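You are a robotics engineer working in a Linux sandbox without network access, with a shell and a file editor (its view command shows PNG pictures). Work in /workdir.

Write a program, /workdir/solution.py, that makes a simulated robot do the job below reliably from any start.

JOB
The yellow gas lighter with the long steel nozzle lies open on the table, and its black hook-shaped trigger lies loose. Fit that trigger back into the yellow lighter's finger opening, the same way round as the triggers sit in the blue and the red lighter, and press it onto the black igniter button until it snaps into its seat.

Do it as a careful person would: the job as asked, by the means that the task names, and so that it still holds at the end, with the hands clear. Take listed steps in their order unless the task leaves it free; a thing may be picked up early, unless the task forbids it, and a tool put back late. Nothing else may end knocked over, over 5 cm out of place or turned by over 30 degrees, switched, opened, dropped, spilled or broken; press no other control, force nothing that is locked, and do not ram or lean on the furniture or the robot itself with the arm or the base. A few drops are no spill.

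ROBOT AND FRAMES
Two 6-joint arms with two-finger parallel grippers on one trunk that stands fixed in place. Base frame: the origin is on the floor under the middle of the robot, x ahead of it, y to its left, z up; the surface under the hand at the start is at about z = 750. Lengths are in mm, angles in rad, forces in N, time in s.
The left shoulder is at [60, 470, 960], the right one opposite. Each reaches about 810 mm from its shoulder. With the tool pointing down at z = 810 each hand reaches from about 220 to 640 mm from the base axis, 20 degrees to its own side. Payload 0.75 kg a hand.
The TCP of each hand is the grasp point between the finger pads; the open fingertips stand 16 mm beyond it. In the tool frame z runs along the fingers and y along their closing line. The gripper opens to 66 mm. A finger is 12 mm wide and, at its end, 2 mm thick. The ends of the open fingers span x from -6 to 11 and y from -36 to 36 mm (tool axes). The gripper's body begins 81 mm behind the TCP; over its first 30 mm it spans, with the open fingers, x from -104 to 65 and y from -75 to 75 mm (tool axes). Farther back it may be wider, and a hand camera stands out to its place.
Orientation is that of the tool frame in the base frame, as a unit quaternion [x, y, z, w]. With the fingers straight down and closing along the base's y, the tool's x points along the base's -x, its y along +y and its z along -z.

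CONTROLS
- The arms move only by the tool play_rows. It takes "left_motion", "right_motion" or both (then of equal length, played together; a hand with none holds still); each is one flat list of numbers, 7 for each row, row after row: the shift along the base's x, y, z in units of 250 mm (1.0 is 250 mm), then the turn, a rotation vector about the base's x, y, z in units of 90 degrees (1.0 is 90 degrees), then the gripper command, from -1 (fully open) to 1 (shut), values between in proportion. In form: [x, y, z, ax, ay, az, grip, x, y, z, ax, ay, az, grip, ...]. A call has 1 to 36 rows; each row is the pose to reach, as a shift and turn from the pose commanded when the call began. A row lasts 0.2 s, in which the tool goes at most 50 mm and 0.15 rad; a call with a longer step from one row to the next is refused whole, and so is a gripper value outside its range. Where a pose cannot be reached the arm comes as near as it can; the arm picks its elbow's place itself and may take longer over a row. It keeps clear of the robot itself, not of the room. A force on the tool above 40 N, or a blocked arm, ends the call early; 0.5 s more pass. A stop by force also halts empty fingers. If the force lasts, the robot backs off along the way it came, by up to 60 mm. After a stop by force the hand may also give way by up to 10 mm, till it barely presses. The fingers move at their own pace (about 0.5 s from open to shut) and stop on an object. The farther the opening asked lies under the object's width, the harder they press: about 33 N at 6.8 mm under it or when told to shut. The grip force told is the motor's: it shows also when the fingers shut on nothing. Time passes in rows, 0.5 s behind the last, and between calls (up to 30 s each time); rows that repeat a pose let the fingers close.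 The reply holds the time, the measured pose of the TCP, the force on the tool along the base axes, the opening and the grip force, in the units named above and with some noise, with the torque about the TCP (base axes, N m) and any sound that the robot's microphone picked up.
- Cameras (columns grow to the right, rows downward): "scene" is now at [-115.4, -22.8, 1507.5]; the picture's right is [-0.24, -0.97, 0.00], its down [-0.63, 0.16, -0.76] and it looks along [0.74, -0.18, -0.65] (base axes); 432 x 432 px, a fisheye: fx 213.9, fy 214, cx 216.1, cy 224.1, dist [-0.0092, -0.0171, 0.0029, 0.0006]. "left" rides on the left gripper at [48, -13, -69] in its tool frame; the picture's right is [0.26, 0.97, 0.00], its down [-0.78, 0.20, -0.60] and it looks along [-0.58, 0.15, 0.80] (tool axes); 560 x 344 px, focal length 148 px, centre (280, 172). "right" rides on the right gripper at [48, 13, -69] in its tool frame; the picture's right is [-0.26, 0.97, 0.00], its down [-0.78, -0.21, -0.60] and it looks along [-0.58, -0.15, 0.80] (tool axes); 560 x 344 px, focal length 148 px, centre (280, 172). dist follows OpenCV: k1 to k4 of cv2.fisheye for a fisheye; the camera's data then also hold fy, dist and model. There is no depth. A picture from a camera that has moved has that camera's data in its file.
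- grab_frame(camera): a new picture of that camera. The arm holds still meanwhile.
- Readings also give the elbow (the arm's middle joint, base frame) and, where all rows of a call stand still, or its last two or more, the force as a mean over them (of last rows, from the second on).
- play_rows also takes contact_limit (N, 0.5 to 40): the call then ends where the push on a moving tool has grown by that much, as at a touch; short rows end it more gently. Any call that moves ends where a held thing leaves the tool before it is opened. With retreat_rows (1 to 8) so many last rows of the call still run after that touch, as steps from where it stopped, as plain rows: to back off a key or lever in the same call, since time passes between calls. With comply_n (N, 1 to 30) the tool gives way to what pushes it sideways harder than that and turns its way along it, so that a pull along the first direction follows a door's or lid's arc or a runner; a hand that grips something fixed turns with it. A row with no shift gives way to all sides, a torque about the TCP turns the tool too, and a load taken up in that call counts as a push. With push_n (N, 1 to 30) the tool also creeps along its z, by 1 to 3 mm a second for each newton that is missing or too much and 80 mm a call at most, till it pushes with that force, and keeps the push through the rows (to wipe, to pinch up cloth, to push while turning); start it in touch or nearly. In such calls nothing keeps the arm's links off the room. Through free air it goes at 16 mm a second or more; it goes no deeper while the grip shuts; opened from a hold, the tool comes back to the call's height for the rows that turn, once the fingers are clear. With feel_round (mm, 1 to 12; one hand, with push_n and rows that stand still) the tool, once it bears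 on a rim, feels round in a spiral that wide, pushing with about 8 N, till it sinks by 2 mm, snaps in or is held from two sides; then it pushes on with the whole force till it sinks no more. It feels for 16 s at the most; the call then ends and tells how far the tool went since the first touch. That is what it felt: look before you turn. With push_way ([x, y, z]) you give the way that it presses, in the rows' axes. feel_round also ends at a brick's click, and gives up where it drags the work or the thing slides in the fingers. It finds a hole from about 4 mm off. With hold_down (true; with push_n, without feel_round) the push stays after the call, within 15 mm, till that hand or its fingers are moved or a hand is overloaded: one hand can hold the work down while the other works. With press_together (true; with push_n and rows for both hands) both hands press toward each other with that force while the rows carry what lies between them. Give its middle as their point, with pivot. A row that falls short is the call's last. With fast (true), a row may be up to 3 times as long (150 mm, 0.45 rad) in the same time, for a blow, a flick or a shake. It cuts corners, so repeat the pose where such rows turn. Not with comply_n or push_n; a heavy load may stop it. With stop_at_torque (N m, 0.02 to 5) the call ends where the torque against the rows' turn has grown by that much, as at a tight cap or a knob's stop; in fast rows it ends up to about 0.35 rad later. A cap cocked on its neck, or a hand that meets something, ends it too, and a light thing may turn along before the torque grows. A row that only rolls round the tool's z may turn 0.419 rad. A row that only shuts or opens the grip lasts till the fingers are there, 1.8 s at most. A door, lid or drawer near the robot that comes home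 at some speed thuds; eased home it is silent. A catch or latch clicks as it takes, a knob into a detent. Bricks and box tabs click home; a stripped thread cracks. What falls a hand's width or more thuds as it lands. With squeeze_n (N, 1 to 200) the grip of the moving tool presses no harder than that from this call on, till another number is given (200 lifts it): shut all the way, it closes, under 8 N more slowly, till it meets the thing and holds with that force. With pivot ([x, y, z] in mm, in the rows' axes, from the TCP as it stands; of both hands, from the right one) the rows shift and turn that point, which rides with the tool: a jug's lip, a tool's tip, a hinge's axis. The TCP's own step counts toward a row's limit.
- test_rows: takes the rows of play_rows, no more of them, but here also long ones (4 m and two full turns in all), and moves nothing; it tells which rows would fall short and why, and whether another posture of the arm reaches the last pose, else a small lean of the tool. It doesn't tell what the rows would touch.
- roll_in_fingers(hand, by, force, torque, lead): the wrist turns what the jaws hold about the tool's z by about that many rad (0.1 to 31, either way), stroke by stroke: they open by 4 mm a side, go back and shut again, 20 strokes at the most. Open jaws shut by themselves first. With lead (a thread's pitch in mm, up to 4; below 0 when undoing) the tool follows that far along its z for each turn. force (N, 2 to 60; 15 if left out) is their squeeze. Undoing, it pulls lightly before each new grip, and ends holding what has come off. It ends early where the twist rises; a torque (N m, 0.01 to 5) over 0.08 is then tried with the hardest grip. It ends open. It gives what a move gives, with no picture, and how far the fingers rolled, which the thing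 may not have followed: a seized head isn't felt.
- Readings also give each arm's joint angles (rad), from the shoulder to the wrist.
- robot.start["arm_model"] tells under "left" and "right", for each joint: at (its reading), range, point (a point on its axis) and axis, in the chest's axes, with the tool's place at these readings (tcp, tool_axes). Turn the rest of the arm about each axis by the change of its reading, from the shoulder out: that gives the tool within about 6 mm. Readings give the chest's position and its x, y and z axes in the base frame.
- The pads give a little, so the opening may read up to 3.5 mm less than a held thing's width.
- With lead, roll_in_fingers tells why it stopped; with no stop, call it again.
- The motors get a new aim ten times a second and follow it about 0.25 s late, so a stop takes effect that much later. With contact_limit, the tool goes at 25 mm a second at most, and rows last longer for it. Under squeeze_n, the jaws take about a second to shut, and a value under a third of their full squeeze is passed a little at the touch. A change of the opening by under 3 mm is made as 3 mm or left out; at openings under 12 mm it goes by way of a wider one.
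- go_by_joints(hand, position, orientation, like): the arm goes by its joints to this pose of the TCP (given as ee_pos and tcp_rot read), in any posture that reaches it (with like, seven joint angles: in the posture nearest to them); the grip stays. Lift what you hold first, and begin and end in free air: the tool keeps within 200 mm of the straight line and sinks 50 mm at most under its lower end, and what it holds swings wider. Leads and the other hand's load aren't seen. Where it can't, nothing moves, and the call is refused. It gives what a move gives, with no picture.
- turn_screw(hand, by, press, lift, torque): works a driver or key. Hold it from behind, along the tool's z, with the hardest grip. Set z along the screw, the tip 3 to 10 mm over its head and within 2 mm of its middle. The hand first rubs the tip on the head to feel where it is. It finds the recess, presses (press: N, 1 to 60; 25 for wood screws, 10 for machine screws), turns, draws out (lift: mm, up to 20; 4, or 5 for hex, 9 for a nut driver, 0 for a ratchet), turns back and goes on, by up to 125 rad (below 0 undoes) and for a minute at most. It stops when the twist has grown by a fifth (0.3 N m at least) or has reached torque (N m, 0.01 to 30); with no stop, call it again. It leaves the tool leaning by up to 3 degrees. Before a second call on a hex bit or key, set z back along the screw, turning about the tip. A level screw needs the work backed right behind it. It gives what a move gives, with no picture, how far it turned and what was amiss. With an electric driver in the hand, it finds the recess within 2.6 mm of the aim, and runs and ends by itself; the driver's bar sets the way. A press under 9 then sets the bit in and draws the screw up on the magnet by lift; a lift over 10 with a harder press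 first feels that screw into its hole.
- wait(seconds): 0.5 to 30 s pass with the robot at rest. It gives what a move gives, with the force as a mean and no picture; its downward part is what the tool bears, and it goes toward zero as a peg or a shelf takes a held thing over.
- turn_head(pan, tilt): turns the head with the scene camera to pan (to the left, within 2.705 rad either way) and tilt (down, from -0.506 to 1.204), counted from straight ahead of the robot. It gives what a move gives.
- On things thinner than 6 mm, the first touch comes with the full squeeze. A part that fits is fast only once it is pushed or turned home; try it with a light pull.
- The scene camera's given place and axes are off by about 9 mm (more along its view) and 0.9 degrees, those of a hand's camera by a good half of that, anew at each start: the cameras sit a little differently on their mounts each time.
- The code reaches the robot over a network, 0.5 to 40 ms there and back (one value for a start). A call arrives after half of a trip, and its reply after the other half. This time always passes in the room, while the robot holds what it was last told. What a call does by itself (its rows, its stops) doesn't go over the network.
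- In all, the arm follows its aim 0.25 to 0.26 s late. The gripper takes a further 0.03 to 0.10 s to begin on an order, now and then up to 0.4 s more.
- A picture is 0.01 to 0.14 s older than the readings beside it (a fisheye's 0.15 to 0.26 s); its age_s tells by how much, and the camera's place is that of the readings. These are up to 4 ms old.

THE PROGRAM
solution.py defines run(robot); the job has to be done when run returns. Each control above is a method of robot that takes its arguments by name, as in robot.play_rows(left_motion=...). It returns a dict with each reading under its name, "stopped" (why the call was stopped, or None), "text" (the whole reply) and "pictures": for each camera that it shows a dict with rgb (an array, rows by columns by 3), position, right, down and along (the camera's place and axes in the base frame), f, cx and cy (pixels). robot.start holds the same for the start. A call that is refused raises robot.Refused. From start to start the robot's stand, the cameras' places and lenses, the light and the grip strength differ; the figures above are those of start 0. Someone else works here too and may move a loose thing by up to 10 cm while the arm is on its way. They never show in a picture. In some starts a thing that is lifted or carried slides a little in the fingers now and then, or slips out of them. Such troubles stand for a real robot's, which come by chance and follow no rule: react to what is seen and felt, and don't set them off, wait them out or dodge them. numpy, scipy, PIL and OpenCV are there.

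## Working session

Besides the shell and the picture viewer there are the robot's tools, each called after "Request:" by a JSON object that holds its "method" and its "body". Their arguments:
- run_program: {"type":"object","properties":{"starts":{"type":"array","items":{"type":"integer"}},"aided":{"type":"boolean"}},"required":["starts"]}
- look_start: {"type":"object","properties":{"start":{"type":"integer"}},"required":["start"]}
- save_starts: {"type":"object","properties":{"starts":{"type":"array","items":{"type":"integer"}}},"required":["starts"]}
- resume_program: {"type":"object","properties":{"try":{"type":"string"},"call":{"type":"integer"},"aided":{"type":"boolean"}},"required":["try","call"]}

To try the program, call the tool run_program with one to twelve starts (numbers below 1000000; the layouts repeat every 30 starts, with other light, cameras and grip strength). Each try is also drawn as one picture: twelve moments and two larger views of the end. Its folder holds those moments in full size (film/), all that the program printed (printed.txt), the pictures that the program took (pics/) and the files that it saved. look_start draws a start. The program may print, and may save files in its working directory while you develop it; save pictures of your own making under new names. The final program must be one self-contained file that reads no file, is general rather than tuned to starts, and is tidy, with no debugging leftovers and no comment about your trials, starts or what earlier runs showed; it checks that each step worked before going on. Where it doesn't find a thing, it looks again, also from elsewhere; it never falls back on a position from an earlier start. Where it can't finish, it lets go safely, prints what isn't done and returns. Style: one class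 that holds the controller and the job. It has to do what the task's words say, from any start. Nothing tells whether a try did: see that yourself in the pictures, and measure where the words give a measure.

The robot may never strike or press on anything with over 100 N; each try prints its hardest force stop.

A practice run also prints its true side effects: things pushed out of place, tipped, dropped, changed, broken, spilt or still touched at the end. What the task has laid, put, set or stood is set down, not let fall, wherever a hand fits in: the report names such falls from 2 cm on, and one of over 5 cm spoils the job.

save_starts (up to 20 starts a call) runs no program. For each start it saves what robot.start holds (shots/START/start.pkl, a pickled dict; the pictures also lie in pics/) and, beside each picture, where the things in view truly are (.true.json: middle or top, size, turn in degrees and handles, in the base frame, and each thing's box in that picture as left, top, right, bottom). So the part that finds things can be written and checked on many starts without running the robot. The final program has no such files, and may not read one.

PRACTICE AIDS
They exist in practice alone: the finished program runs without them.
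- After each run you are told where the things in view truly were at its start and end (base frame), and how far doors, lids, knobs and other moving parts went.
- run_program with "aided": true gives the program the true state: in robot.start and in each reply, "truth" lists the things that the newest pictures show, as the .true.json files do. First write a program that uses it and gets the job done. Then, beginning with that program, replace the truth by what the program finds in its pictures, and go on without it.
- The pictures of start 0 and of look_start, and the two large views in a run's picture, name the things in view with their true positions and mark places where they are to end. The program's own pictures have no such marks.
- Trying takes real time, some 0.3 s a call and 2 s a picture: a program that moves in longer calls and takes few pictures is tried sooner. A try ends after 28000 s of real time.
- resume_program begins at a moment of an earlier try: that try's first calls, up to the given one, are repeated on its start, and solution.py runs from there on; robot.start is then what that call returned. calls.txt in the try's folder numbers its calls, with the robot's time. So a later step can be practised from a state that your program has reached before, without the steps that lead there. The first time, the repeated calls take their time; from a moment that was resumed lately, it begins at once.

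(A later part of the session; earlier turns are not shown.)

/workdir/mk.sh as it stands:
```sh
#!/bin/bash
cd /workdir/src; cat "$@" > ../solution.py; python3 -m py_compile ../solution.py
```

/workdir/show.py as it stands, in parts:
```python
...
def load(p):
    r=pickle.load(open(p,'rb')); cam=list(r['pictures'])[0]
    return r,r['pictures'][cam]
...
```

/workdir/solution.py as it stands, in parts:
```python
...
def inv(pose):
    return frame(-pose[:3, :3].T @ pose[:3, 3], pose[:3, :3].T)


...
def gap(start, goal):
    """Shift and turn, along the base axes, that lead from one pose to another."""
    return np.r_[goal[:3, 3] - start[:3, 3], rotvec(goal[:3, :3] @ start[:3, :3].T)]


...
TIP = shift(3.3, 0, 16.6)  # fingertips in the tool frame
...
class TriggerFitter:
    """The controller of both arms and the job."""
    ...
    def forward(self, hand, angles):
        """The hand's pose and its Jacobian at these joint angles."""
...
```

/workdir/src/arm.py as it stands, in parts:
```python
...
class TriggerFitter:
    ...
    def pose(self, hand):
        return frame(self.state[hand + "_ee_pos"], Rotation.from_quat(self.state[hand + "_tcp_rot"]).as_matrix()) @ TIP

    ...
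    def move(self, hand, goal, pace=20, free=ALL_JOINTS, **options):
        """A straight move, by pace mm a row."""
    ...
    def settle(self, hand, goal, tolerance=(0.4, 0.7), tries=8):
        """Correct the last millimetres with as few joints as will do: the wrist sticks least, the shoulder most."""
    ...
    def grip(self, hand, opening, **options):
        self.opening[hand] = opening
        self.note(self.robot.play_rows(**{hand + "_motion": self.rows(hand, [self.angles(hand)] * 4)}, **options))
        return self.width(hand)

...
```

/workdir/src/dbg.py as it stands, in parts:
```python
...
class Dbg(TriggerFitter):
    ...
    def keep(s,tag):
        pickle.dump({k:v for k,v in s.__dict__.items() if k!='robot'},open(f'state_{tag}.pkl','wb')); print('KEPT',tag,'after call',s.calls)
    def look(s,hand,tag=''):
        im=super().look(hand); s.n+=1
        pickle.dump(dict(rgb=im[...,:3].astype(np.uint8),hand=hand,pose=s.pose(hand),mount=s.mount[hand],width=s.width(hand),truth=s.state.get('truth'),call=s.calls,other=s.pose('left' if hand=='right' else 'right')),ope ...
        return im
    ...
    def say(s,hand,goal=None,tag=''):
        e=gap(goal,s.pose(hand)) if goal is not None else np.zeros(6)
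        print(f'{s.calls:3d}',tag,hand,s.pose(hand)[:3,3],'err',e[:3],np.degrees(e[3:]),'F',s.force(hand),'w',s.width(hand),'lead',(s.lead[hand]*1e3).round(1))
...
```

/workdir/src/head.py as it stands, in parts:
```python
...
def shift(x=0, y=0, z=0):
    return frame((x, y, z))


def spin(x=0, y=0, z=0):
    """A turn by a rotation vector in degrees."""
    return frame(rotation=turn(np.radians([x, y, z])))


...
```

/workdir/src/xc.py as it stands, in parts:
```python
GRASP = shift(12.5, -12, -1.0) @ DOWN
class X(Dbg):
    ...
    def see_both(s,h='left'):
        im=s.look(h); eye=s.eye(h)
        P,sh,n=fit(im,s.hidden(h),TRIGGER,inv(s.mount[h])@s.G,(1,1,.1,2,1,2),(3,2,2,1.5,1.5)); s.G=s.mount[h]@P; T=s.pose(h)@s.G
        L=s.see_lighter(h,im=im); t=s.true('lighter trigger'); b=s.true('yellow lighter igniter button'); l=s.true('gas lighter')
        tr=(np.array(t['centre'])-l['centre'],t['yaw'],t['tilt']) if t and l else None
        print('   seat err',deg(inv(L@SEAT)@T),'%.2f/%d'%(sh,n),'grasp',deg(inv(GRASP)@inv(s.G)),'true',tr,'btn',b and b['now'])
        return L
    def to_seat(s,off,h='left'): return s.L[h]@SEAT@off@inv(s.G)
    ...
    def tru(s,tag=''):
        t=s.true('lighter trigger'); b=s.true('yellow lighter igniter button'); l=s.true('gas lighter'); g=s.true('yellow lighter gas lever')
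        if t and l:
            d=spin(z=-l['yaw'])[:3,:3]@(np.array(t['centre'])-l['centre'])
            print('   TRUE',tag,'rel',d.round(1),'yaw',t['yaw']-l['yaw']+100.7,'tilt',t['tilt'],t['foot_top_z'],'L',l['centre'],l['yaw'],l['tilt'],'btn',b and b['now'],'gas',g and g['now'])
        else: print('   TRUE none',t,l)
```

Request:
{"method": "run_program", "body": {"starts": [0], "aided": true}}

```text
start 0: the program ran to its end; ended at 242 s after 261 calls; force stops 0; side effects: none; picture: runs/016_start0/film.png
truly, at the start (base frame, mm): yellow lighter igniter button middle [277.0, 111.0, 759.0], slid to -0.0 (shut 0.0, open 4.0); lighter trigger middle [385.0, 13.0, 754.0], turned -90.0 degrees; ignition wire middle [305.0, 108.0, 761.0]; gas lighter middle [331.0, 105.0, 757.0], turned 0.0 degrees; gas hose middle [298.0, 105.0, 756.0]; yellow lighter gas lever middle [266.0, 101.0, 761.0], slid to -0.0 (shut 0.0, open 4.0); tape roll middle [572.0, 345.0, 763.0], turned -70.0 degrees; lighter cover middle [548.0, 184.0, 755.0], turned 58.0 degrees; small screwdriver middle [575.0, -7.0, 758.0], turned 51.0 degrees; tweezers middle [505.0, 476.0, 754.0], turned -8.0 degrees; lighter cover middle [525.0, -243.0, 764.0], turned 3.0 degrees; lighter trigger middle [548.0, -239.0, 759.0], turned -90.0 degrees; gas lighter middle [581.0, -240.0, 757.0], turned 3.0 degrees; pliers middle [498.0, 562.0, 758.0], turned -22.0 degrees; tape tile middle [635.0, 425.0, 751.0], turned -82.0 degrees; lighter collar middle [640.0, -16.0, 759.0], turned -174.0 degrees
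truly, at the end (base frame, mm): yellow lighter igniter button middle [277.0, 111.0, 759.0], slid to -0.0 (shut 0.0, open 4.0); ignition wire middle [305.0, 108.0, 761.0]; gas hose middle [298.0, 105.0, 756.0]; gas lighter middle [331.0, 105.0, 757.0], turned 0.0 degrees; lighter trigger middle [385.0, 13.0, 754.0], turned -90.0 degrees; lighter cover middle [548.0, 184.0, 755.0], turned 58.0 degrees; small screwdriver middle [575.0, -7.0, 758.0], turned 51.0 degrees; lighter cover middle [525.0, -243.0, 764.0], turned 3.0 degrees; lace mat middle [600.0, 100.0, 750.0], its own corners [[476.0, 273.0, 750.0], [476.0, -73.0, 750.0], [724.0, -74.0, 750.0], [724.0, 273.0, 750.0]], 100% lying open; lighter cover middle [535.0, -317.0, 764.0], turned -4.0 degrees; gas lighter middle [581.0, -240.0, 757.0], turned 3.0 degrees; lighter trigger middle [548.0, -239.0, 759.0], turned -90.0 degrees; gas lighter middle [592.0, -320.0, 757.0], turned -4.0 degrees; lighter trigger middle [558.0, -315.0, 759.0], turned -90.0 degrees; lighter collar middle [597.0, -246.0, 759.0], turned 5.0 degrees; tape roll middle [572.0, 345.0, 763.0], turned -70.0 degrees
truly, parts that move: yellow lighter igniter button slides from 0 (shut) to 4 (open) mm: -0 at the start, -0 to -0 on the way, -0 at the end; yellow lighter gas lever slides from 0 (shut) to 4 (open) mm: -0 at the start, -0 to -0 on the way, -0 at the end
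```

```bash
cd /workdir; cat plot.py | head -30; cat > an5.py <<'E'
import pickle,numpy as np,sys,cv2
L=pickle.load(open(f'runs/{sys.argv[1]}/log.pkl','rb'))
A=np.array([l['aim'] for l in L])*1e3; Q=np.array([l['q'] for l in L])*1e3
A-=Q[0]; Q=Q-Q[0]
W,H=1600,230; im=np.full((H*6,W,3),255,np.uint8)
for j in range(6):
    lo,hi=min(A[:,j].min(),Q[:,j].min()),max(A[:,j].max(),Q[:,j].max())
    y=lambda v:(j*H+H-10-(v-lo)/(hi-lo)*(H-20)); x=np.linspace(40,W-10,len(L))
    st=5 if hi-lo<60 else 20
    for g in np.arange(np.ceil(lo/st)*st,hi,st): cv2.line(im,(40,int(y(g))),(W,int(y(g))),(220,220,220)); cv2.putText(im,'%d'%g,(2,int(y(g))+4),0,.4,(0,0,0))
    for V,col in ((A,(0,0,255)),(Q,(255,0,0))):
        p=np.c_[x,y(V[:,j])].astype(np.int32); cv2.polylines(im,[p],False,col,1,cv2.LINE_AA)
        for q in p: cv2.circle(im,tuple(int(a) for a in q),1,col,-1)
    cv2.line(im,(0,j*H),(W,j*H),(0,0,0))
cv2.imwrite('v/a.png',im)
E
rm -f v/a.png; python3 an5.py 016_start0
```

```text
import numpy as np, cv2
COL=[(255,0,0),(0,0,255),(0,150,0),(0,150,255),(200,0,200),(150,150,0),(0,0,0)]
def panel(series,title='',w=600,h=220,line=True):
    im=np.full((h,w,3),255,np.uint8)
    series=[(np.arange(len(s)),np.asarray(s,float)) if not isinstance(s,tuple) else (np.asarray(s[0],float),np.asarray(s[1],float)) for s in series]
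    X=np.concatenate([s[0] for s in series]);Y=np.concatenate([s[1] for s in series])
    x0,x1,y0,y1=np.nanmin(X),np.nanmax(X)+1e-9,np.nanmin(Y),np.nanmax(Y)+1e-9
    f=lambda x,y:(int(50+(x-x0)/(x1-x0)*(w-60)),int(h-20-(y-y0)/(y1-y0)*(h-40)))
    if y0<0<y1: cv2.line(im,f(x0,0),f(x1,0),(200,200,200))
    for k,(x,y) in enumerate(series):
        P=[f(a,b) for a,b in zip(x,y) if np.isfinite(a+b)]
        for i,p in enumerate(P):
            cv2.circle(im,p,2,COL[k%7],-1)
            if line and i: cv2.line(im,P[i-1],p,COL[k%7],1)
    for t,p in ((title,(60,12)),(f'{y1:.3g}',(0,24)),(f'{y0:.3g}',(0,h-20)),(f'{x0:.3g}',(50,h-4)),(f'{x1:.3g}',(w-50,h-4))): cv2.putText(im,t,p,0,.42,(0,0,0),1)
    return im
def grid(ims,k,out):
    while len(ims)%k: ims.append(ims[0]*0+255)
    cv2.imwrite(out,np.vstack([np.hstack(ims[i:i+k]) for i in range(0,len(ims),k)]))
```

View /workdir/v/a.png

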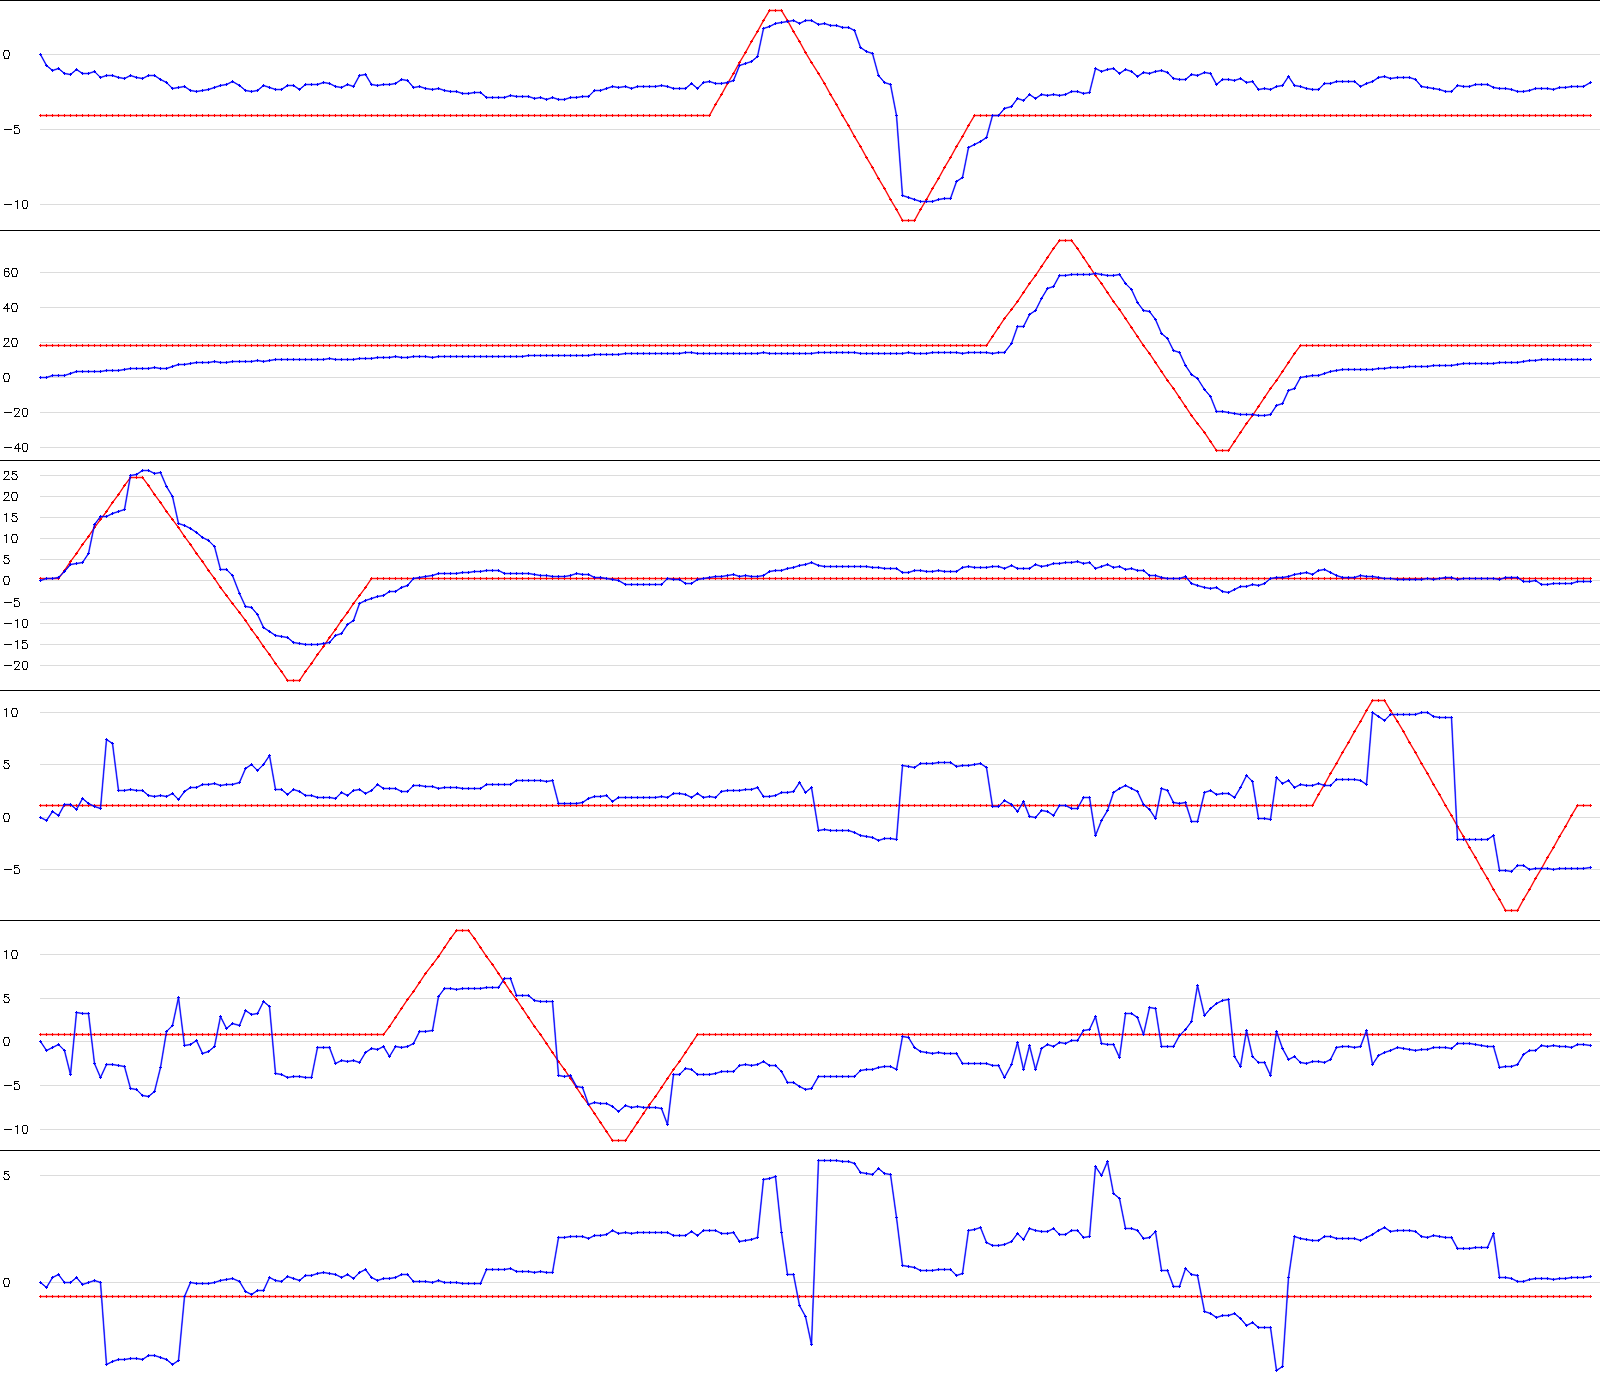

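```bash
cd /workdir; cat > an6.py <<'E'
import pickle,numpy as np,sys
from solution import *
class R: start=pickle.load(open('shots/0/start.pkl','rb'))
c=TriggerFitter(R)
np.set_printoptions(precision=1,suppress=True,linewidth=220,formatter={'float':lambda x:f'{x:5.1f}'})
L=pickle.load(open(f'runs/{sys.argv[1]}/log.pkl','rb'))
a,b=int(sys.argv[2]),int(sys.argv[3])
for k in range(a,b):
    l=L[k]; P0=L[a]['pose']@inv(TIP); A0=c.forward('left',L[a]['aim'])[0]@inv(TIP)
    g=gap(P0,l['pose']@inv(TIP)); ga=gap(A0,c.forward('left',l['aim'])[0]@inv(TIP)); s=np.array([1,1,1,1e3,1e3,1e3])
    print(k,l['tag'],'aim',ga*s,'err',(g-ga)*s,'dq',(l['q']-L[k-1]['q'])*1e3,'F',l['F'][:3],l['F'][3:]*10)
E
python3 an6.py 016_start0 57 112;  python3 an6.py 016_start0 212 258
```

```text
57 zero aim [  0.0   0.0   0.0   0.0   0.0   0.0] err [  0.0   0.0   0.0   0.0   0.0   0.0] dq [  0.1   0.4   0.2  -0.3   0.3   0.1] F [  2.4  -4.8   2.0] [  1.1   0.3  -0.1]
58 st4 aim [ -0.1   0.2   0.0   0.8   0.6  -0.0] err [  0.0   0.0  -0.1  -0.8  -0.6   0.0] dq [ -0.1  -0.2   1.0  -0.0  -1.1  -0.0] F [  3.2  -4.4   1.2] [  1.1   0.2  -0.1]
59 st4 aim [ -0.2   0.3   0.0   1.6   1.1  -0.0] err [ -0.1   0.1  -0.3  -1.6  -1.1   0.0] dq [  0.1   0.3  -0.1   0.0   1.1   0.0] F [  3.0  -3.8   0.0] [ -2.3  -2.3   0.0]
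60 st4 aim [ -0.3   0.5   0.0   2.5   1.7  -0.0] err [ -0.2   0.0  -0.4  -0.5  -1.7  -0.0] dq [  0.3  -0.3   1.0  -0.3  -0.1   0.2] F [  3.2  -2.9   0.9] [ -2.2  -2.2  -0.1]
61 st4 aim [ -0.5   0.7   0.0   3.3   2.3  -0.0] err [ -0.1   0.0  -0.5  -1.3  -2.3   0.0] dq [ -0.1  -0.0   0.4  -0.0   0.1  -0.0] F [  1.6  -3.9  -0.4] [ -2.0  -2.0  -0.2]
62 st4 aim [ -0.6   0.8   0.0   4.1   2.9  -0.0] err [ -0.2   0.5  -1.1  -0.1   1.1   0.0] dq [ -0.4   0.4   1.7   0.6   0.3  -0.3] F [  3.8  -6.2   0.8] [  0.1  -0.1  -0.4]
63 st4 aim [ -0.7   1.0   0.0   4.9   3.4  -0.0] err [ -0.4   0.7  -1.2  -0.9   0.6   0.0] dq [  0.0  -0.0   0.3   0.0   1.4   0.0] F [ -0.3  -0.4   0.5] [ -2.5  -2.1  -0.3]
64 st4 aim [ -0.8   1.1   0.0   5.7   4.0  -0.0] err [ -0.3   0.7  -1.3  -1.7  -0.0   0.0] dq [ -0.1   0.1   0.2  -0.0  -0.0  -0.0] F [ -0.3   0.8   0.4] [ -2.0  -2.1  -0.1]
65 st4 aim [ -0.9   1.3   0.0   6.6   4.6  -0.0] err [ -0.2   0.6  -1.2  -2.6  -0.6   0.0] dq [ -0.1  -0.3   0.1  -0.0   0.2  -0.0] F [  0.8  -3.4   0.2] [ -2.2  -2.3  -0.3]
66 st4 aim [ -1.0   1.5   0.0   7.4   5.1  -0.0] err [ -0.6   1.1  -1.4   0.6   0.8   0.0] dq [  0.1   0.0   0.6  -0.2   3.9   0.1] F [ -0.6  -0.4  -0.1] [ -2.4  -2.4   0.0]
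67 st4 aim [ -1.1   1.6   0.0   8.2   5.7  -0.0] err [ -0.5   1.1  -1.4   1.8   2.3   0.0] dq [ -0.1   0.1  -0.0   0.1   0.8  -0.1] F [ -1.4   0.5  -1.2] [ -1.8  -2.1  -0.3]
68 st4 aim [ -1.3   1.8   0.1   9.0   6.3  -0.0] err [ -0.3   1.0  -1.5   1.0   1.7   0.0] dq [ -0.1  -0.1   0.1  -0.0   0.1  -0.0] F [ -0.5   0.0   0.1] [ -1.9  -1.9  -0.3]
69 st4 aim [ -1.4   2.0   0.1   9.9   6.8  -0.0] err [ -0.2   0.8  -1.6   0.2   1.1   0.0] dq [  0.0   0.2   0.0  -0.0  -0.1   0.0] F [ -0.6  -0.8   0.3] [ -1.9  -2.0  -0.4]
70 zero aim [ -1.4   2.0   0.1   9.9   6.8  -0.0] err [ -0.2   0.9  -1.6   0.2   1.1   0.0] dq [ -0.1  -0.1   0.1  -0.0   0.1  -0.0] F [  0.4  -0.8   0.1] [ -1.5  -2.1   0.0]
71 zero aim [ -1.4   2.0   0.1   9.9   6.8  -0.0] err [ -0.2   0.9  -1.6   0.2   1.1   0.0] dq [  0.0   0.0   0.0   0.0   0.0   0.0] F [ -0.1   0.0   0.3] [ -1.7  -1.5  -0.2]
72 st4 aim [ -1.3   1.8   0.1   9.0   6.3  -0.0] err [ -0.4   1.2  -1.7   1.0   1.7   0.0] dq [  0.0   0.1   0.3   0.0  -0.0   0.0] F [ -0.8   0.1  -0.1] [ -1.7  -1.3  -0.1]
73 st4 aim [ -1.1   1.6   0.0   8.2   5.7  -0.0] err [ -0.6   1.4  -1.6   1.8   2.3   0.0] dq [  0.0   0.0   0.0   0.0   0.0   0.0] F [ -0.9   0.4  -0.9] [ -1.4  -1.5  -0.7]
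74 st4 aim [ -1.0   1.5   0.0   7.4   5.1  -0.0] err [ -0.7   1.6  -1.6   2.6   2.8   2.0] dq [ -0.3  -0.1   0.1   0.3   0.1   0.6] F [ -0.8  -0.1  -0.8] [ -0.5  -1.1   0.0]
75 st4 aim [ -0.9   1.3   0.0   6.6   4.6  -0.0] err [ -0.8   1.8  -1.6   3.5   3.4   2.0] dq [  0.0   0.0   0.0   0.0   0.0   0.0] F [  0.0   0.4   0.5] [ -0.7  -1.1  -0.1]
76 st4 aim [ -0.8   1.1   0.0   5.7   4.0  -0.0] err [ -0.9   2.0  -1.6   4.3   4.0   2.0] dq [  0.0   0.0   0.0   0.0   0.0   0.0] F [ -2.1   3.3  -0.1] [ -1.7  -1.8   0.0]
77 st4 aim [ -0.7   1.0   0.0   4.9   3.4  -0.0] err [ -1.0   2.1  -1.6   5.1   4.6   2.0] dq [ -0.0   0.2  -0.6  -0.0   1.1   0.0] F [ -2.6   2.4   0.0] [ -1.2  -1.7  -0.3]
78 st4 aim [ -0.6   0.8   0.0   4.1   2.9  -0.0] err [ -1.1   2.2  -1.6   5.9   5.1   2.0] dq [  0.1   0.1  -0.1   0.0  -0.1   0.0] F [ -2.8   3.2  -0.2] [ -1.2  -1.4   0.0]
79 st4 aim [ -0.5   0.7   0.0   3.3   2.3  -0.0] err [ -1.0   2.0  -1.6   4.7   5.7   2.0] dq [ -0.1  -0.0   0.0   0.4  -1.9  -0.1] F [ -0.2  -0.6   1.6] [  2.6   1.1  -0.1]
80 st4 aim [ -0.3   0.5   0.0   2.5   1.7  -0.0] err [ -1.2   2.2  -1.6   5.6   6.3   2.0] dq [  0.0   0.0   0.0   0.0   0.0   0.0] F [  0.0  -0.4   1.6] [  2.8   0.8   0.1]
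81 st4 aim [ -0.2   0.3   0.0   1.6   1.1  -0.0] err [ -1.3   2.4  -1.7   6.4   6.8   2.0] dq [  0.0   0.2   0.0  -0.0  -0.1   0.0] F [  0.4  -1.6   0.8] [  2.6   0.7  -0.1]
82 st4 aim [ -0.1   0.2   0.0   0.8   0.6  -0.0] err [ -1.3   2.5  -1.7   7.2   7.4   2.0] dq [ -0.1   0.3  -0.3  -0.1  -0.6  -0.0] F [ -0.7   2.5   1.3] [  1.9   0.7  -0.4]
83 st4 aim [  0.0   0.0   0.0   0.0   0.0   0.0] err [ -1.4   2.6  -1.7   8.0   8.0   2.0] dq [  0.1   0.1  -0.1   0.0  -0.1   0.0] F [ -2.0   1.9   1.1] [  1.8   0.5  -0.5]
84 st4 aim [  0.1  -0.2  -0.0  -0.8  -0.6   0.0] err [ -1.4   2.8  -1.7   8.8   8.6   2.0] dq [ -0.1   0.0  -0.1  -0.1  -0.0  -0.0] F [ -1.8   2.4   1.6] [  1.9   1.2  -0.2]
85 st4 aim [  0.2  -0.3  -0.0  -1.6  -1.1   0.0] err [ -1.5   2.8  -1.6   9.7   9.1   2.0] dq [  0.1  -0.1  -0.2   0.0   0.0   0.0] F [ -5.1   7.0  -0.4] [  0.3  -0.7  -0.1]
86 st4 aim [  0.3  -0.5  -0.0  -2.5  -1.7   0.0] err [ -0.3   1.9  -1.6   4.5   1.7   2.0] dq [ -0.1  -0.1   0.0  -2.2  -8.4   1.6] F [  3.7  -4.0   1.2] [  2.4   2.3   0.1]
87 st4 aim [  0.5  -0.7  -0.0  -3.3  -2.3   0.0] err [ -0.5   2.1  -1.7   5.3   2.3   2.0] dq [  0.0   0.2   0.0  -0.0  -0.1   0.0] F [  0.7  -0.2   0.8] [  1.5   1.5   0.1]
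88 st4 aim [  0.6  -0.8  -0.0  -4.1  -2.9   0.0] err [ -0.7   2.2  -1.7   6.1   2.8   2.0] dq [  0.1  -0.0   0.1   0.1   0.0   0.0] F [  0.5  -0.6   1.2] [  1.2   1.4   0.3]
89 st4 aim [  0.7  -1.0  -0.0  -4.9  -3.4   0.0] err [ -0.8   2.4  -1.8   6.9   3.4   2.0] dq [  0.0  -0.0   0.6   0.0  -1.2  -0.0] F [  0.4   0.5   1.2] [  1.0   1.4   0.2]
90 st4 aim [  0.8  -1.1  -0.0  -5.7  -4.0   0.0] err [ -0.9   2.4  -1.8   7.8   4.0   2.0] dq [  0.1   0.1  -0.1   0.0  -0.1   0.0] F [ -1.9   3.6   0.7] [ -0.1   0.7  -0.2]
91 st4 aim [  0.9  -1.3  -0.0  -6.6  -4.6   0.0] err [ -0.8   2.2  -1.8   6.6   4.6   2.0] dq [  0.0   0.1  -0.1   0.4  -1.9  -0.1] F [  1.4   0.8   1.8] [  2.8   1.2  -0.6]
92 st4 aim [  1.0  -1.5  -0.0  -7.4  -5.1   0.0] err [ -1.0   2.1  -1.7   7.4   5.1   2.0] dq [  0.4   0.4  -0.8   0.2   0.2   0.1] F [ -0.6   0.2   1.0] [  3.0   1.1  -0.2]
93 st4 aim [  1.1  -1.6  -0.0  -8.2  -5.7   0.0] err [ -1.1   2.2  -1.8   8.2   5.7   2.0] dq [  0.0   0.2   0.0  -0.0  -0.1   0.0] F [ -0.4  -0.7   1.0] [  3.1   1.1  -0.8]
94 st4 aim [  1.3  -1.8  -0.0  -9.0  -6.3   0.0] err [ -1.3   2.3  -1.7   9.0   6.3   2.0] dq [  0.1  -0.1  -0.2   0.0   0.0   0.0] F [ -4.0   7.4   1.0] [  1.0  -0.3  -0.5]
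95 st4 aim [  1.4  -2.0  -0.0  -9.9  -6.8   0.0] err [ -1.3   2.3  -1.6   9.9   4.8   2.0] dq [  0.2  -0.1  -0.3  -0.5  -0.4   0.2] F [ -3.7   6.9   1.8] [  0.7  -0.5  -0.2]
96 zero aim [  1.4  -2.0  -0.0  -9.9  -6.8   0.0] err [ -1.2   2.2  -1.6   7.9   4.8   2.0] dq [ -0.1  -0.0  -0.1   0.3  -0.6  -0.1] F [ -3.4   6.7   0.7] [  0.6   0.0  -0.6]
97 zero aim [  1.4  -2.0  -0.0  -9.9  -6.8   0.0] err [ -1.2   2.1  -1.5   7.9   4.8   2.0] dq [  0.1   0.3  -0.9   0.0   0.6   0.0] F [ -3.3   5.8   0.6] [  0.7  -0.3  -0.6]
98 st4 aim [  1.3  -1.8  -0.0  -9.0  -6.3   0.0] err [ -1.0   1.9  -1.6   7.0   4.3   2.0] dq [ -0.1   0.2  -0.1  -0.1  -0.2  -0.0] F [  0.2   1.3   1.2] [  1.4  -0.3   0.0]
99 st4 aim [  1.1  -1.6  -0.0  -8.2  -5.7   0.0] err [ -0.9   1.7  -1.6   6.2   3.7   2.0] dq [  0.1  -0.0   0.1   0.1   0.0   0.0] F [ -0.3   0.8   0.9] [  1.3   0.3  -0.4]
100 st4 aim [  1.0  -1.5  -0.0  -7.4  -5.1   0.0] err [ -0.8   1.6  -1.7   5.4   3.1   2.0] dq [  0.0   0.2   0.0  -0.0  -0.1   0.0] F [ -0.8   1.1   1.1] [  1.1   0.3  -0.2]
101 st4 aim [  0.9  -1.3  -0.0  -6.6  -4.6   0.0] err [ -0.7   1.4  -1.7   4.6   2.6   2.0] dq [  0.0   0.0   0.0   0.0   0.0   0.0] F [ -1.4   0.7   0.8] [  1.1   0.2  -0.6]
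102 st4 aim [  0.8  -1.1  -0.0  -5.7  -4.0   0.0] err [ -0.6   1.2  -1.7   3.7   2.0   2.0] dq [  0.0   0.0   0.0   0.0   0.0   0.0] F [  0.3   0.9   1.0] [  1.2   0.5  -0.3]
103 st4 aim [  0.7  -1.0  -0.0  -4.9  -3.4   0.0] err [ -0.5   1.0  -1.7   2.9   1.4   2.0] dq [  0.1   0.1  -0.1   0.0  -0.1   0.0] F [  0.3   1.3   0.9] [  0.9   0.2  -0.1]
104 st4 aim [  0.6  -0.8  -0.0  -4.1  -2.9   0.0] err [ -0.4   0.9  -1.9   2.1   0.9   2.0] dq [ -0.1  -0.3   1.5  -0.0  -1.9  -0.0] F [  4.9  -7.3   1.6] [  2.8   1.4  -0.3]
105 st4 aim [  0.5  -0.7  -0.0  -3.3  -2.3   0.0] err [ -0.9   1.7  -1.9   5.3   4.3   2.0] dq [ -0.1   0.1  -0.2   0.3   5.8  -0.1] F [ -3.1   4.0   0.0] [ -1.8  -2.3  -0.3]
106 st4 aim [  0.3  -0.5  -0.0  -2.5  -1.7   0.0] err [ -0.7   1.5  -1.9   4.5   3.7   2.0] dq [  0.0   0.0   0.0   0.0   0.0   0.0] F [ -4.0   4.4  -0.6] [ -2.1  -1.9  -0.1]
107 st4 aim [  0.2  -0.3  -0.0  -1.6  -1.1   0.0] err [ -0.5   1.2  -1.8   3.7   3.1   2.0] dq [ -0.0   0.4  -1.0  -0.0   0.6  -0.0] F [ -2.5   2.5  -0.3] [ -1.9  -1.8  -0.1]
108 st4 aim [  0.1  -0.2  -0.0  -0.8  -0.6   0.0] err [ -0.4   1.1  -1.8   2.8   2.6   2.0] dq [  0.3  -0.0  -0.0  -0.3  -0.0   0.2] F [ -1.7   3.3   0.1] [ -2.0  -1.9  -0.5]
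109 st4 aim [  0.0   0.0   0.0   0.0   0.0   0.0] err [ -0.4   1.0  -1.9   2.0   2.0   2.0] dq [ -0.3  -0.4   1.0   0.3  -0.6  -0.2] F [  2.7  -3.0   0.4] [  0.1  -0.5  -0.3]
110 zero aim [  0.0   0.0   0.0   0.0   0.0   0.0] err [ -0.5   1.1  -2.0   2.0   2.0   2.0] dq [  0.4   0.1   0.3  -0.3  -0.0   0.2] F [  2.6  -2.7   0.4] [ -0.2  -0.5  -0.1]
111 zero aim [  0.0   0.0   0.0   0.0   0.0   0.0] err [ -0.6   1.2  -2.1   2.0   2.0   2.0] dq [  0.0   0.1   0.3   0.0  -0.0   0.0] F [  2.2  -2.9   1.8] [ -0.1  -0.6  -0.1]
212 st3 aim [  0.0   0.0   0.0   0.0   0.0   0.0] err [  0.0   0.0   0.0   0.0   0.0   0.0] dq [  0.0   0.0   0.9   0.2   0.1  -0.0] F [ -0.9   1.5   3.1] [ -0.8  -0.5  -0.1]
213 st3 aim [ -0.1  -0.1   0.0  -0.5   0.7   0.6] err [ -0.2   0.2  -0.8   2.5  -0.7  -0.6] dq [  0.4   1.6   0.2  -0.2  -0.1   0.2] F [ -5.2   8.6   2.1] [ -2.2  -2.1   0.0]
214 st3 aim [ -0.3  -0.2   0.0  -0.9   1.4   1.1] err [ -0.0   0.3  -1.1   2.9  -1.4  -1.1] dq [  0.0   1.0  -0.8  -0.0   0.3  -0.0] F [ -4.0   6.2   2.3] [ -1.4  -1.7  -0.2]
215 st3 aim [ -0.4  -0.3   0.0  -1.4   2.0   1.7] err [  0.0   0.3  -1.1   3.4  -0.0  -1.7] dq [  0.1   0.3  -0.7   0.6   1.4  -0.1] F [ -3.4   5.4   2.8] [ -1.8  -1.4  -0.4]
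216 st3 aim [ -0.5  -0.4   0.0  -1.9   2.7   2.3] err [  0.1   0.4  -1.2   3.9  -0.7  -2.3] dq [ -0.0   0.6  -0.4   0.0   0.1  -0.0] F [ -4.1   6.1   3.0] [ -2.0  -1.4  -0.1]
217 st3 aim [ -0.7  -0.5   0.0  -2.4   3.4   2.8] err [  0.3   0.5  -1.2   4.4  -1.4  -2.8] dq [  0.0   0.0   0.0   0.0   0.0   0.0] F [ -4.0   5.1   2.9] [ -1.7  -1.4   0.2]
218 st3 aim [ -0.8  -0.6   0.0  -2.8   4.1   3.4] err [  0.4   0.6  -1.3   4.8  -2.1  -3.4] dq [  0.0   0.2   0.0  -0.0  -0.1   0.0] F [ -3.9   4.8   2.3] [ -1.2  -1.2  -0.1]
219 st3 aim [ -1.0  -0.7   0.0  -3.3   4.7   4.0] err [  0.6   1.0  -1.4   5.3  -2.7  -4.0] dq [ -0.3  -0.0   0.5  -0.1   0.1  -0.1] F [ -3.3   5.7   3.0] [ -2.0  -1.7  -0.1]
220 st3 aim [ -1.1  -0.8   0.0  -3.8   5.4   4.5] err [  0.5   1.3  -1.4   7.8  -3.4  -4.5] dq [  0.2   0.1  -0.2  -0.3   1.8   0.1] F [ -6.4   9.9   2.6] [ -2.2  -1.8  -0.5]
221 st3 aim [ -1.2  -0.9   0.0  -4.2   6.1   5.1] err [  0.0   0.1  -1.4   2.2  -2.1  -1.1] dq [  0.2  -0.0   0.1   6.8  -3.9   0.2] F [ -3.3   3.4   1.9] [ -2.1  -1.2   0.2]
222 zero aim [ -1.2  -0.9   0.0  -4.2   6.1   5.1] err [  0.0   0.2  -1.5   2.2  -2.1  -1.1] dq [  0.2   0.3  -0.4  -0.4   1.1   0.2] F [ -3.1   4.3   2.7] [ -1.8  -1.2   0.4]
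223 zero aim [ -1.2  -0.9   0.0  -4.2   6.1   5.1] err [  0.0   0.2  -1.6   4.2  -2.1  -1.1] dq [  0.1   0.3  -0.1  -0.4   0.3   0.1] F [ -2.6   2.6   1.9] [ -1.8  -0.9   0.4]
224 st3 aim [ -1.1  -0.8   0.0  -3.8   5.4   4.5] err [ -0.1   0.1  -1.7   3.8   0.6  -0.5] dq [ -0.1   0.3  -0.1   0.5   0.2  -0.2] F [ -2.6   3.2   1.4] [ -1.7  -0.8   0.1]
225 st3 aim [ -1.0  -0.7   0.0  -3.3   4.7   4.0] err [ -0.3   0.1  -1.7   3.3   1.3   0.0] dq [  0.0   0.3  -0.2   0.0   0.3   0.0] F [ -2.6   2.7   1.2] [ -1.8  -0.8  -0.1]
226 st3 aim [ -0.8  -0.6   0.0  -2.8   4.1   3.4] err [ -0.5  -0.0  -1.8   2.8   1.9   0.6] dq [  0.0   0.2   0.0  -0.0  -0.1  -0.0] F [ -1.5   2.5   2.2] [ -1.7  -0.7   0.1]
227 st3 aim [ -0.7  -0.5   0.0  -2.4   3.4   2.8] err [ -0.6  -0.1  -1.9   2.4   2.6   1.2] dq [  0.0   0.2   0.0  -0.0  -0.1  -0.0] F [ -1.5   2.8   1.3] [ -1.6  -0.7   0.1]
228 st3 aim [ -0.5  -0.4   0.0  -1.9   2.7   2.3] err [ -0.7  -0.2  -1.9   1.9   3.3   1.7] dq [ -0.1   0.0  -0.1  -0.1  -0.0  -0.0] F [ -2.6   2.3   1.9] [ -0.5   0.2   0.4]
229 st3 aim [ -0.4  -0.3   0.0  -1.4   2.0   1.7] err [ -0.8  -0.2  -1.9   1.4   4.0   2.3] dq [ -0.4  -0.1   0.2   0.3   0.1  -0.2] F [ -3.1   3.4   2.2] [ -0.2   0.0   0.5]
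230 st3 aim [ -0.3  -0.2   0.0  -0.9   1.4   1.1] err [ -0.9  -0.2  -2.0   1.0   4.6   2.9] dq [ -0.1   0.1   0.2  -0.0  -0.0  -0.0] F [ -1.9   1.9   2.7] [ -0.6  -0.4   0.5]
231 st3 aim [ -0.1  -0.1   0.0  -0.5   0.7   0.6] err [ -1.0  -0.3  -2.1   2.5   5.3   3.4] dq [ -0.1   0.3  -0.2  -0.4   0.3   0.1] F [ -1.4   1.3   3.0] [  0.3   0.4   0.7]
232 st3 aim [  0.0   0.0   0.0  -0.0   0.0  -0.0] err [ -1.1  -0.3  -2.2   2.0   6.0   4.0] dq [ -0.1   0.1   0.2  -0.0  -0.0  -0.0] F [ -2.2   1.3   3.1] [  0.0   0.1   0.4]
233 st3 aim [  0.1   0.1  -0.0   0.5  -0.7  -0.6] err [ -1.2  -0.3  -2.3   1.5   6.7   4.6] dq [ -0.1   0.1   0.2  -0.0  -0.0  -0.0] F [ -1.1   0.2   2.2] [  0.8   0.7   0.3]
234 st3 aim [  0.3   0.2  -0.0   0.9  -1.4  -1.1] err [ -1.4  -0.4  -2.4   1.1   7.4   5.1] dq [  0.0   0.2   0.0  -0.0  -0.1  -0.0] F [ -1.8   1.8   2.7] [  0.9   1.1   0.3]
235 st3 aim [  0.4   0.3  -0.0   1.4  -2.0  -1.7] err [ -0.1   0.6  -2.5   6.6   2.0  -2.3] dq [  0.4   0.6  -0.3 -11.6   0.6  -0.5] F [ -2.4   3.0   3.0] [ -0.5  -1.3  -0.4]
236 st3 aim [  0.5   0.4   0.0   1.9  -2.7  -2.3] err [ -0.2   0.6  -2.6   6.1   2.7  -1.7] dq [ -0.1   0.1   0.2  -0.0  -0.0  -0.0] F [ -1.2   2.3   1.5] [ -0.1  -1.0  -0.4]
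237 st3 aim [  0.7   0.5   0.0   2.4  -3.4  -2.8] err [ -0.4   0.5  -2.6   5.6   3.4  -1.2] dq [  0.0   0.0   0.0   0.0   0.0   0.0] F [ -2.0   3.1   2.0] [ -0.6  -1.1  -0.3]
238 st3 aim [  0.8   0.6   0.0   2.8  -4.1  -3.4] err [ -0.6   0.4  -2.7   5.2   4.1  -0.6] dq [  0.1   0.1   0.1   0.1  -0.1   0.0] F [ -1.8   2.4   2.3] [ -0.4  -1.0  -0.2]
239 st3 aim [  1.0   0.7   0.0   3.3  -4.7  -4.0] err [ -0.8   0.3  -2.8   4.7   4.7  -0.0] dq [  0.0   0.2   0.0  -0.0  -0.1   0.0] F [ -1.7   2.4   1.9] [ -0.2  -0.8  -0.3]
240 st3 aim [  1.1   0.8   0.0   3.8  -5.4  -4.5] err [ -0.9   0.2  -2.9   4.2   5.4   0.5] dq [  0.0   0.2   0.0  -0.0  -0.1   0.0] F [ -1.6   2.6   2.2] [ -0.6  -0.8  -0.7]
241 st3 aim [  1.2   0.9   0.0   4.2  -6.1  -5.1] err [ -1.0   0.1  -2.9   3.8   6.1   3.1] dq [ -0.2   0.0  -0.0   0.4  -0.0   0.7] F [ -4.6   7.0   0.9] [ -2.0  -2.1   0.2]
242 st3 aim [  1.4   0.9   0.0   4.7  -6.8  -5.7] err [ -0.4  -0.0  -3.1   3.3   2.8  -0.3] dq [ -0.1   0.5  -0.2  -3.4  -2.4  -2.1] F [  1.0  -0.4   2.0] [ -0.7  -0.4   0.0]
243 st3 aim [  1.5   1.0   0.0   5.2  -7.5  -6.2] err [ -0.6  -0.0  -3.1   2.8   3.4   0.2] dq [  0.0  -0.1   0.3   0.0   0.1   0.0] F [ -3.2   3.5   1.0] [ -2.4  -2.2  -0.4]
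244 zero aim [  1.5   1.0   0.0   5.2  -7.5  -6.2] err [ -0.6   0.1  -3.2   2.8   3.4   0.2] dq [ -0.1   0.1   0.2  -0.0  -0.0  -0.0] F [ -2.5   3.6   1.6] [ -2.2  -2.0  -0.6]
245 zero aim [  1.5   1.0   0.0   5.2  -7.5  -6.2] err [ -0.6   0.1  -3.2   2.8   5.4   0.2] dq [ -0.1   0.1  -0.1   0.5   0.3  -0.2] F [ -3.4   3.3   1.4] [ -2.2  -1.9  -0.2]
246 st3 aim [  1.4   0.9   0.0   4.7  -6.8  -5.7] err [ -0.5   0.2  -3.3   3.3   4.8  -0.3] dq [  0.0   0.6  -0.8   0.0   1.1   0.0] F [ -2.2   3.8   1.3] [ -1.9  -1.7   0.2]
247 st3 aim [  1.2   0.9   0.0   4.2  -6.1  -5.1] err [ -0.3   0.2  -3.3   5.8   4.1  -0.9] dq [  0.1   0.1  -0.1  -0.4   0.5   0.1] F [ -2.1   2.6   1.4] [ -1.7  -1.5  -0.3]
248 st3 aim [  1.1   0.8   0.0   3.8  -5.4  -4.5] err [ -0.3   0.3  -3.4   6.2   3.4  -1.5] dq [  0.1   0.1   0.1   0.1  -0.1   0.0] F [ -1.8   2.4   0.7] [ -2.3  -1.6   0.0]
249 st3 aim [  1.0   0.7   0.0   3.3  -4.7  -4.0] err [ -0.2   0.4  -3.4   6.7   2.7  -2.0] dq [  0.0   0.4  -0.8  -0.0   0.6  -0.0] F [ -2.0   2.3   1.8] [ -1.4  -1.4  -0.5]
250 st3 aim [  0.8   0.6   0.0   2.8  -4.1  -3.4] err [ -0.0   0.5  -3.5   7.2   2.0  -2.6] dq [  0.0   0.2   0.0  -0.0  -0.1   0.0] F [ -1.6   2.3   2.1] [ -1.7  -1.5  -0.3]
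251 st3 aim [  0.7   0.5   0.0   2.4  -3.4  -2.8] err [  0.1   0.7  -3.5   7.6   1.4  -3.2] dq [ -0.1  -0.1   0.1  -0.0   0.1  -0.0] F [ -1.3   2.6   0.5] [ -1.4  -1.4   0.0]
252 st3 aim [  0.5   0.4   0.0   1.9  -2.7  -2.3] err [  0.2   0.8  -3.6   8.1   0.7  -3.7] dq [  0.1   0.1   0.1   0.1  -0.1   0.0] F [ -1.3   2.9   1.3] [ -1.5  -1.1   0.0]
253 st3 aim [  0.4   0.3  -0.0   1.4  -2.0  -1.7] err [  0.3   0.9  -3.6   8.6   0.0  -4.3] dq [  0.0   0.0   0.0   0.0   0.0   0.0] F [ -1.9   4.8   1.3] [ -0.5  -0.8  -0.4]
254 st3 aim [  0.3   0.2  -0.0   0.9  -1.4  -1.1] err [  0.4   0.9  -3.6   9.1  -0.7  -4.9] dq [  0.1   0.1  -0.1   0.0  -0.1   0.0] F [ -1.6   3.2   1.9] [ -0.6  -0.6  -0.5]
255 st3 aim [  0.1   0.1  -0.0   0.5  -0.7  -0.6] err [  0.4   1.3  -3.6   9.5  -1.3  -5.4] dq [ -0.0  -0.3   0.7  -0.0   0.3  -0.0] F [ -1.9   3.2   0.9] [ -0.3  -0.8  -0.1]
256 zero aim [  0.1   0.1  -0.0   0.5  -0.7  -0.6] err [  0.4   1.3  -3.6   9.5  -1.3  -5.4] dq [  0.0   0.0   0.0   0.0   0.0   0.0] F [ -2.5   3.7   1.3] [ -0.4  -1.0   0.1]
257 zero aim [  0.1   0.1  -0.0   0.5  -0.7  -0.6] err [  0.3   1.2  -3.7   9.5  -1.3  -5.4] dq [  0.2   0.2  -0.0   0.1  -0.1   0.1] F [ -1.3   2.1   1.1] [  0.7  -0.3  -0.4]
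```

```bash
cd /workdir; cat > src/x4.py <<'E'
def run(robot):
    c=X(robot,'/workdir/runs/010_start0/state_hover.pkl'); h='left'; c.calls=0
    c.L[h]=shift(334,110.6,748)@spin(2.4,-.7,-.5); c.G=inv(GRASP@shift(.03,-.42,.64)@spin(0,-.2,-1.35))
    c.see_both()
    for up in (11,7,3.5):
        g=c.to_seat(shift(2.5,0.7,up)@spin(z=2)); ok=c.settle(h,g,tries=8); c.say(h,g,f'up{up} {ok}'); c.see_both(); c.tru()
    c.keep('down')
    print(c.grip(h,6)); c.say(h); c.look(h); c.tru()
    print(c.grip(h,20)); c.say(h); c.look(h); c.tru()
    c.G=None
    c.move(h,shift(z=15)@c.pose(h),5); c.look(h); c.tru()
    c.keep('free')
E
./mk.sh head.py arm.py dbg.py xc.py x4.py
```

```text
(no output)
```

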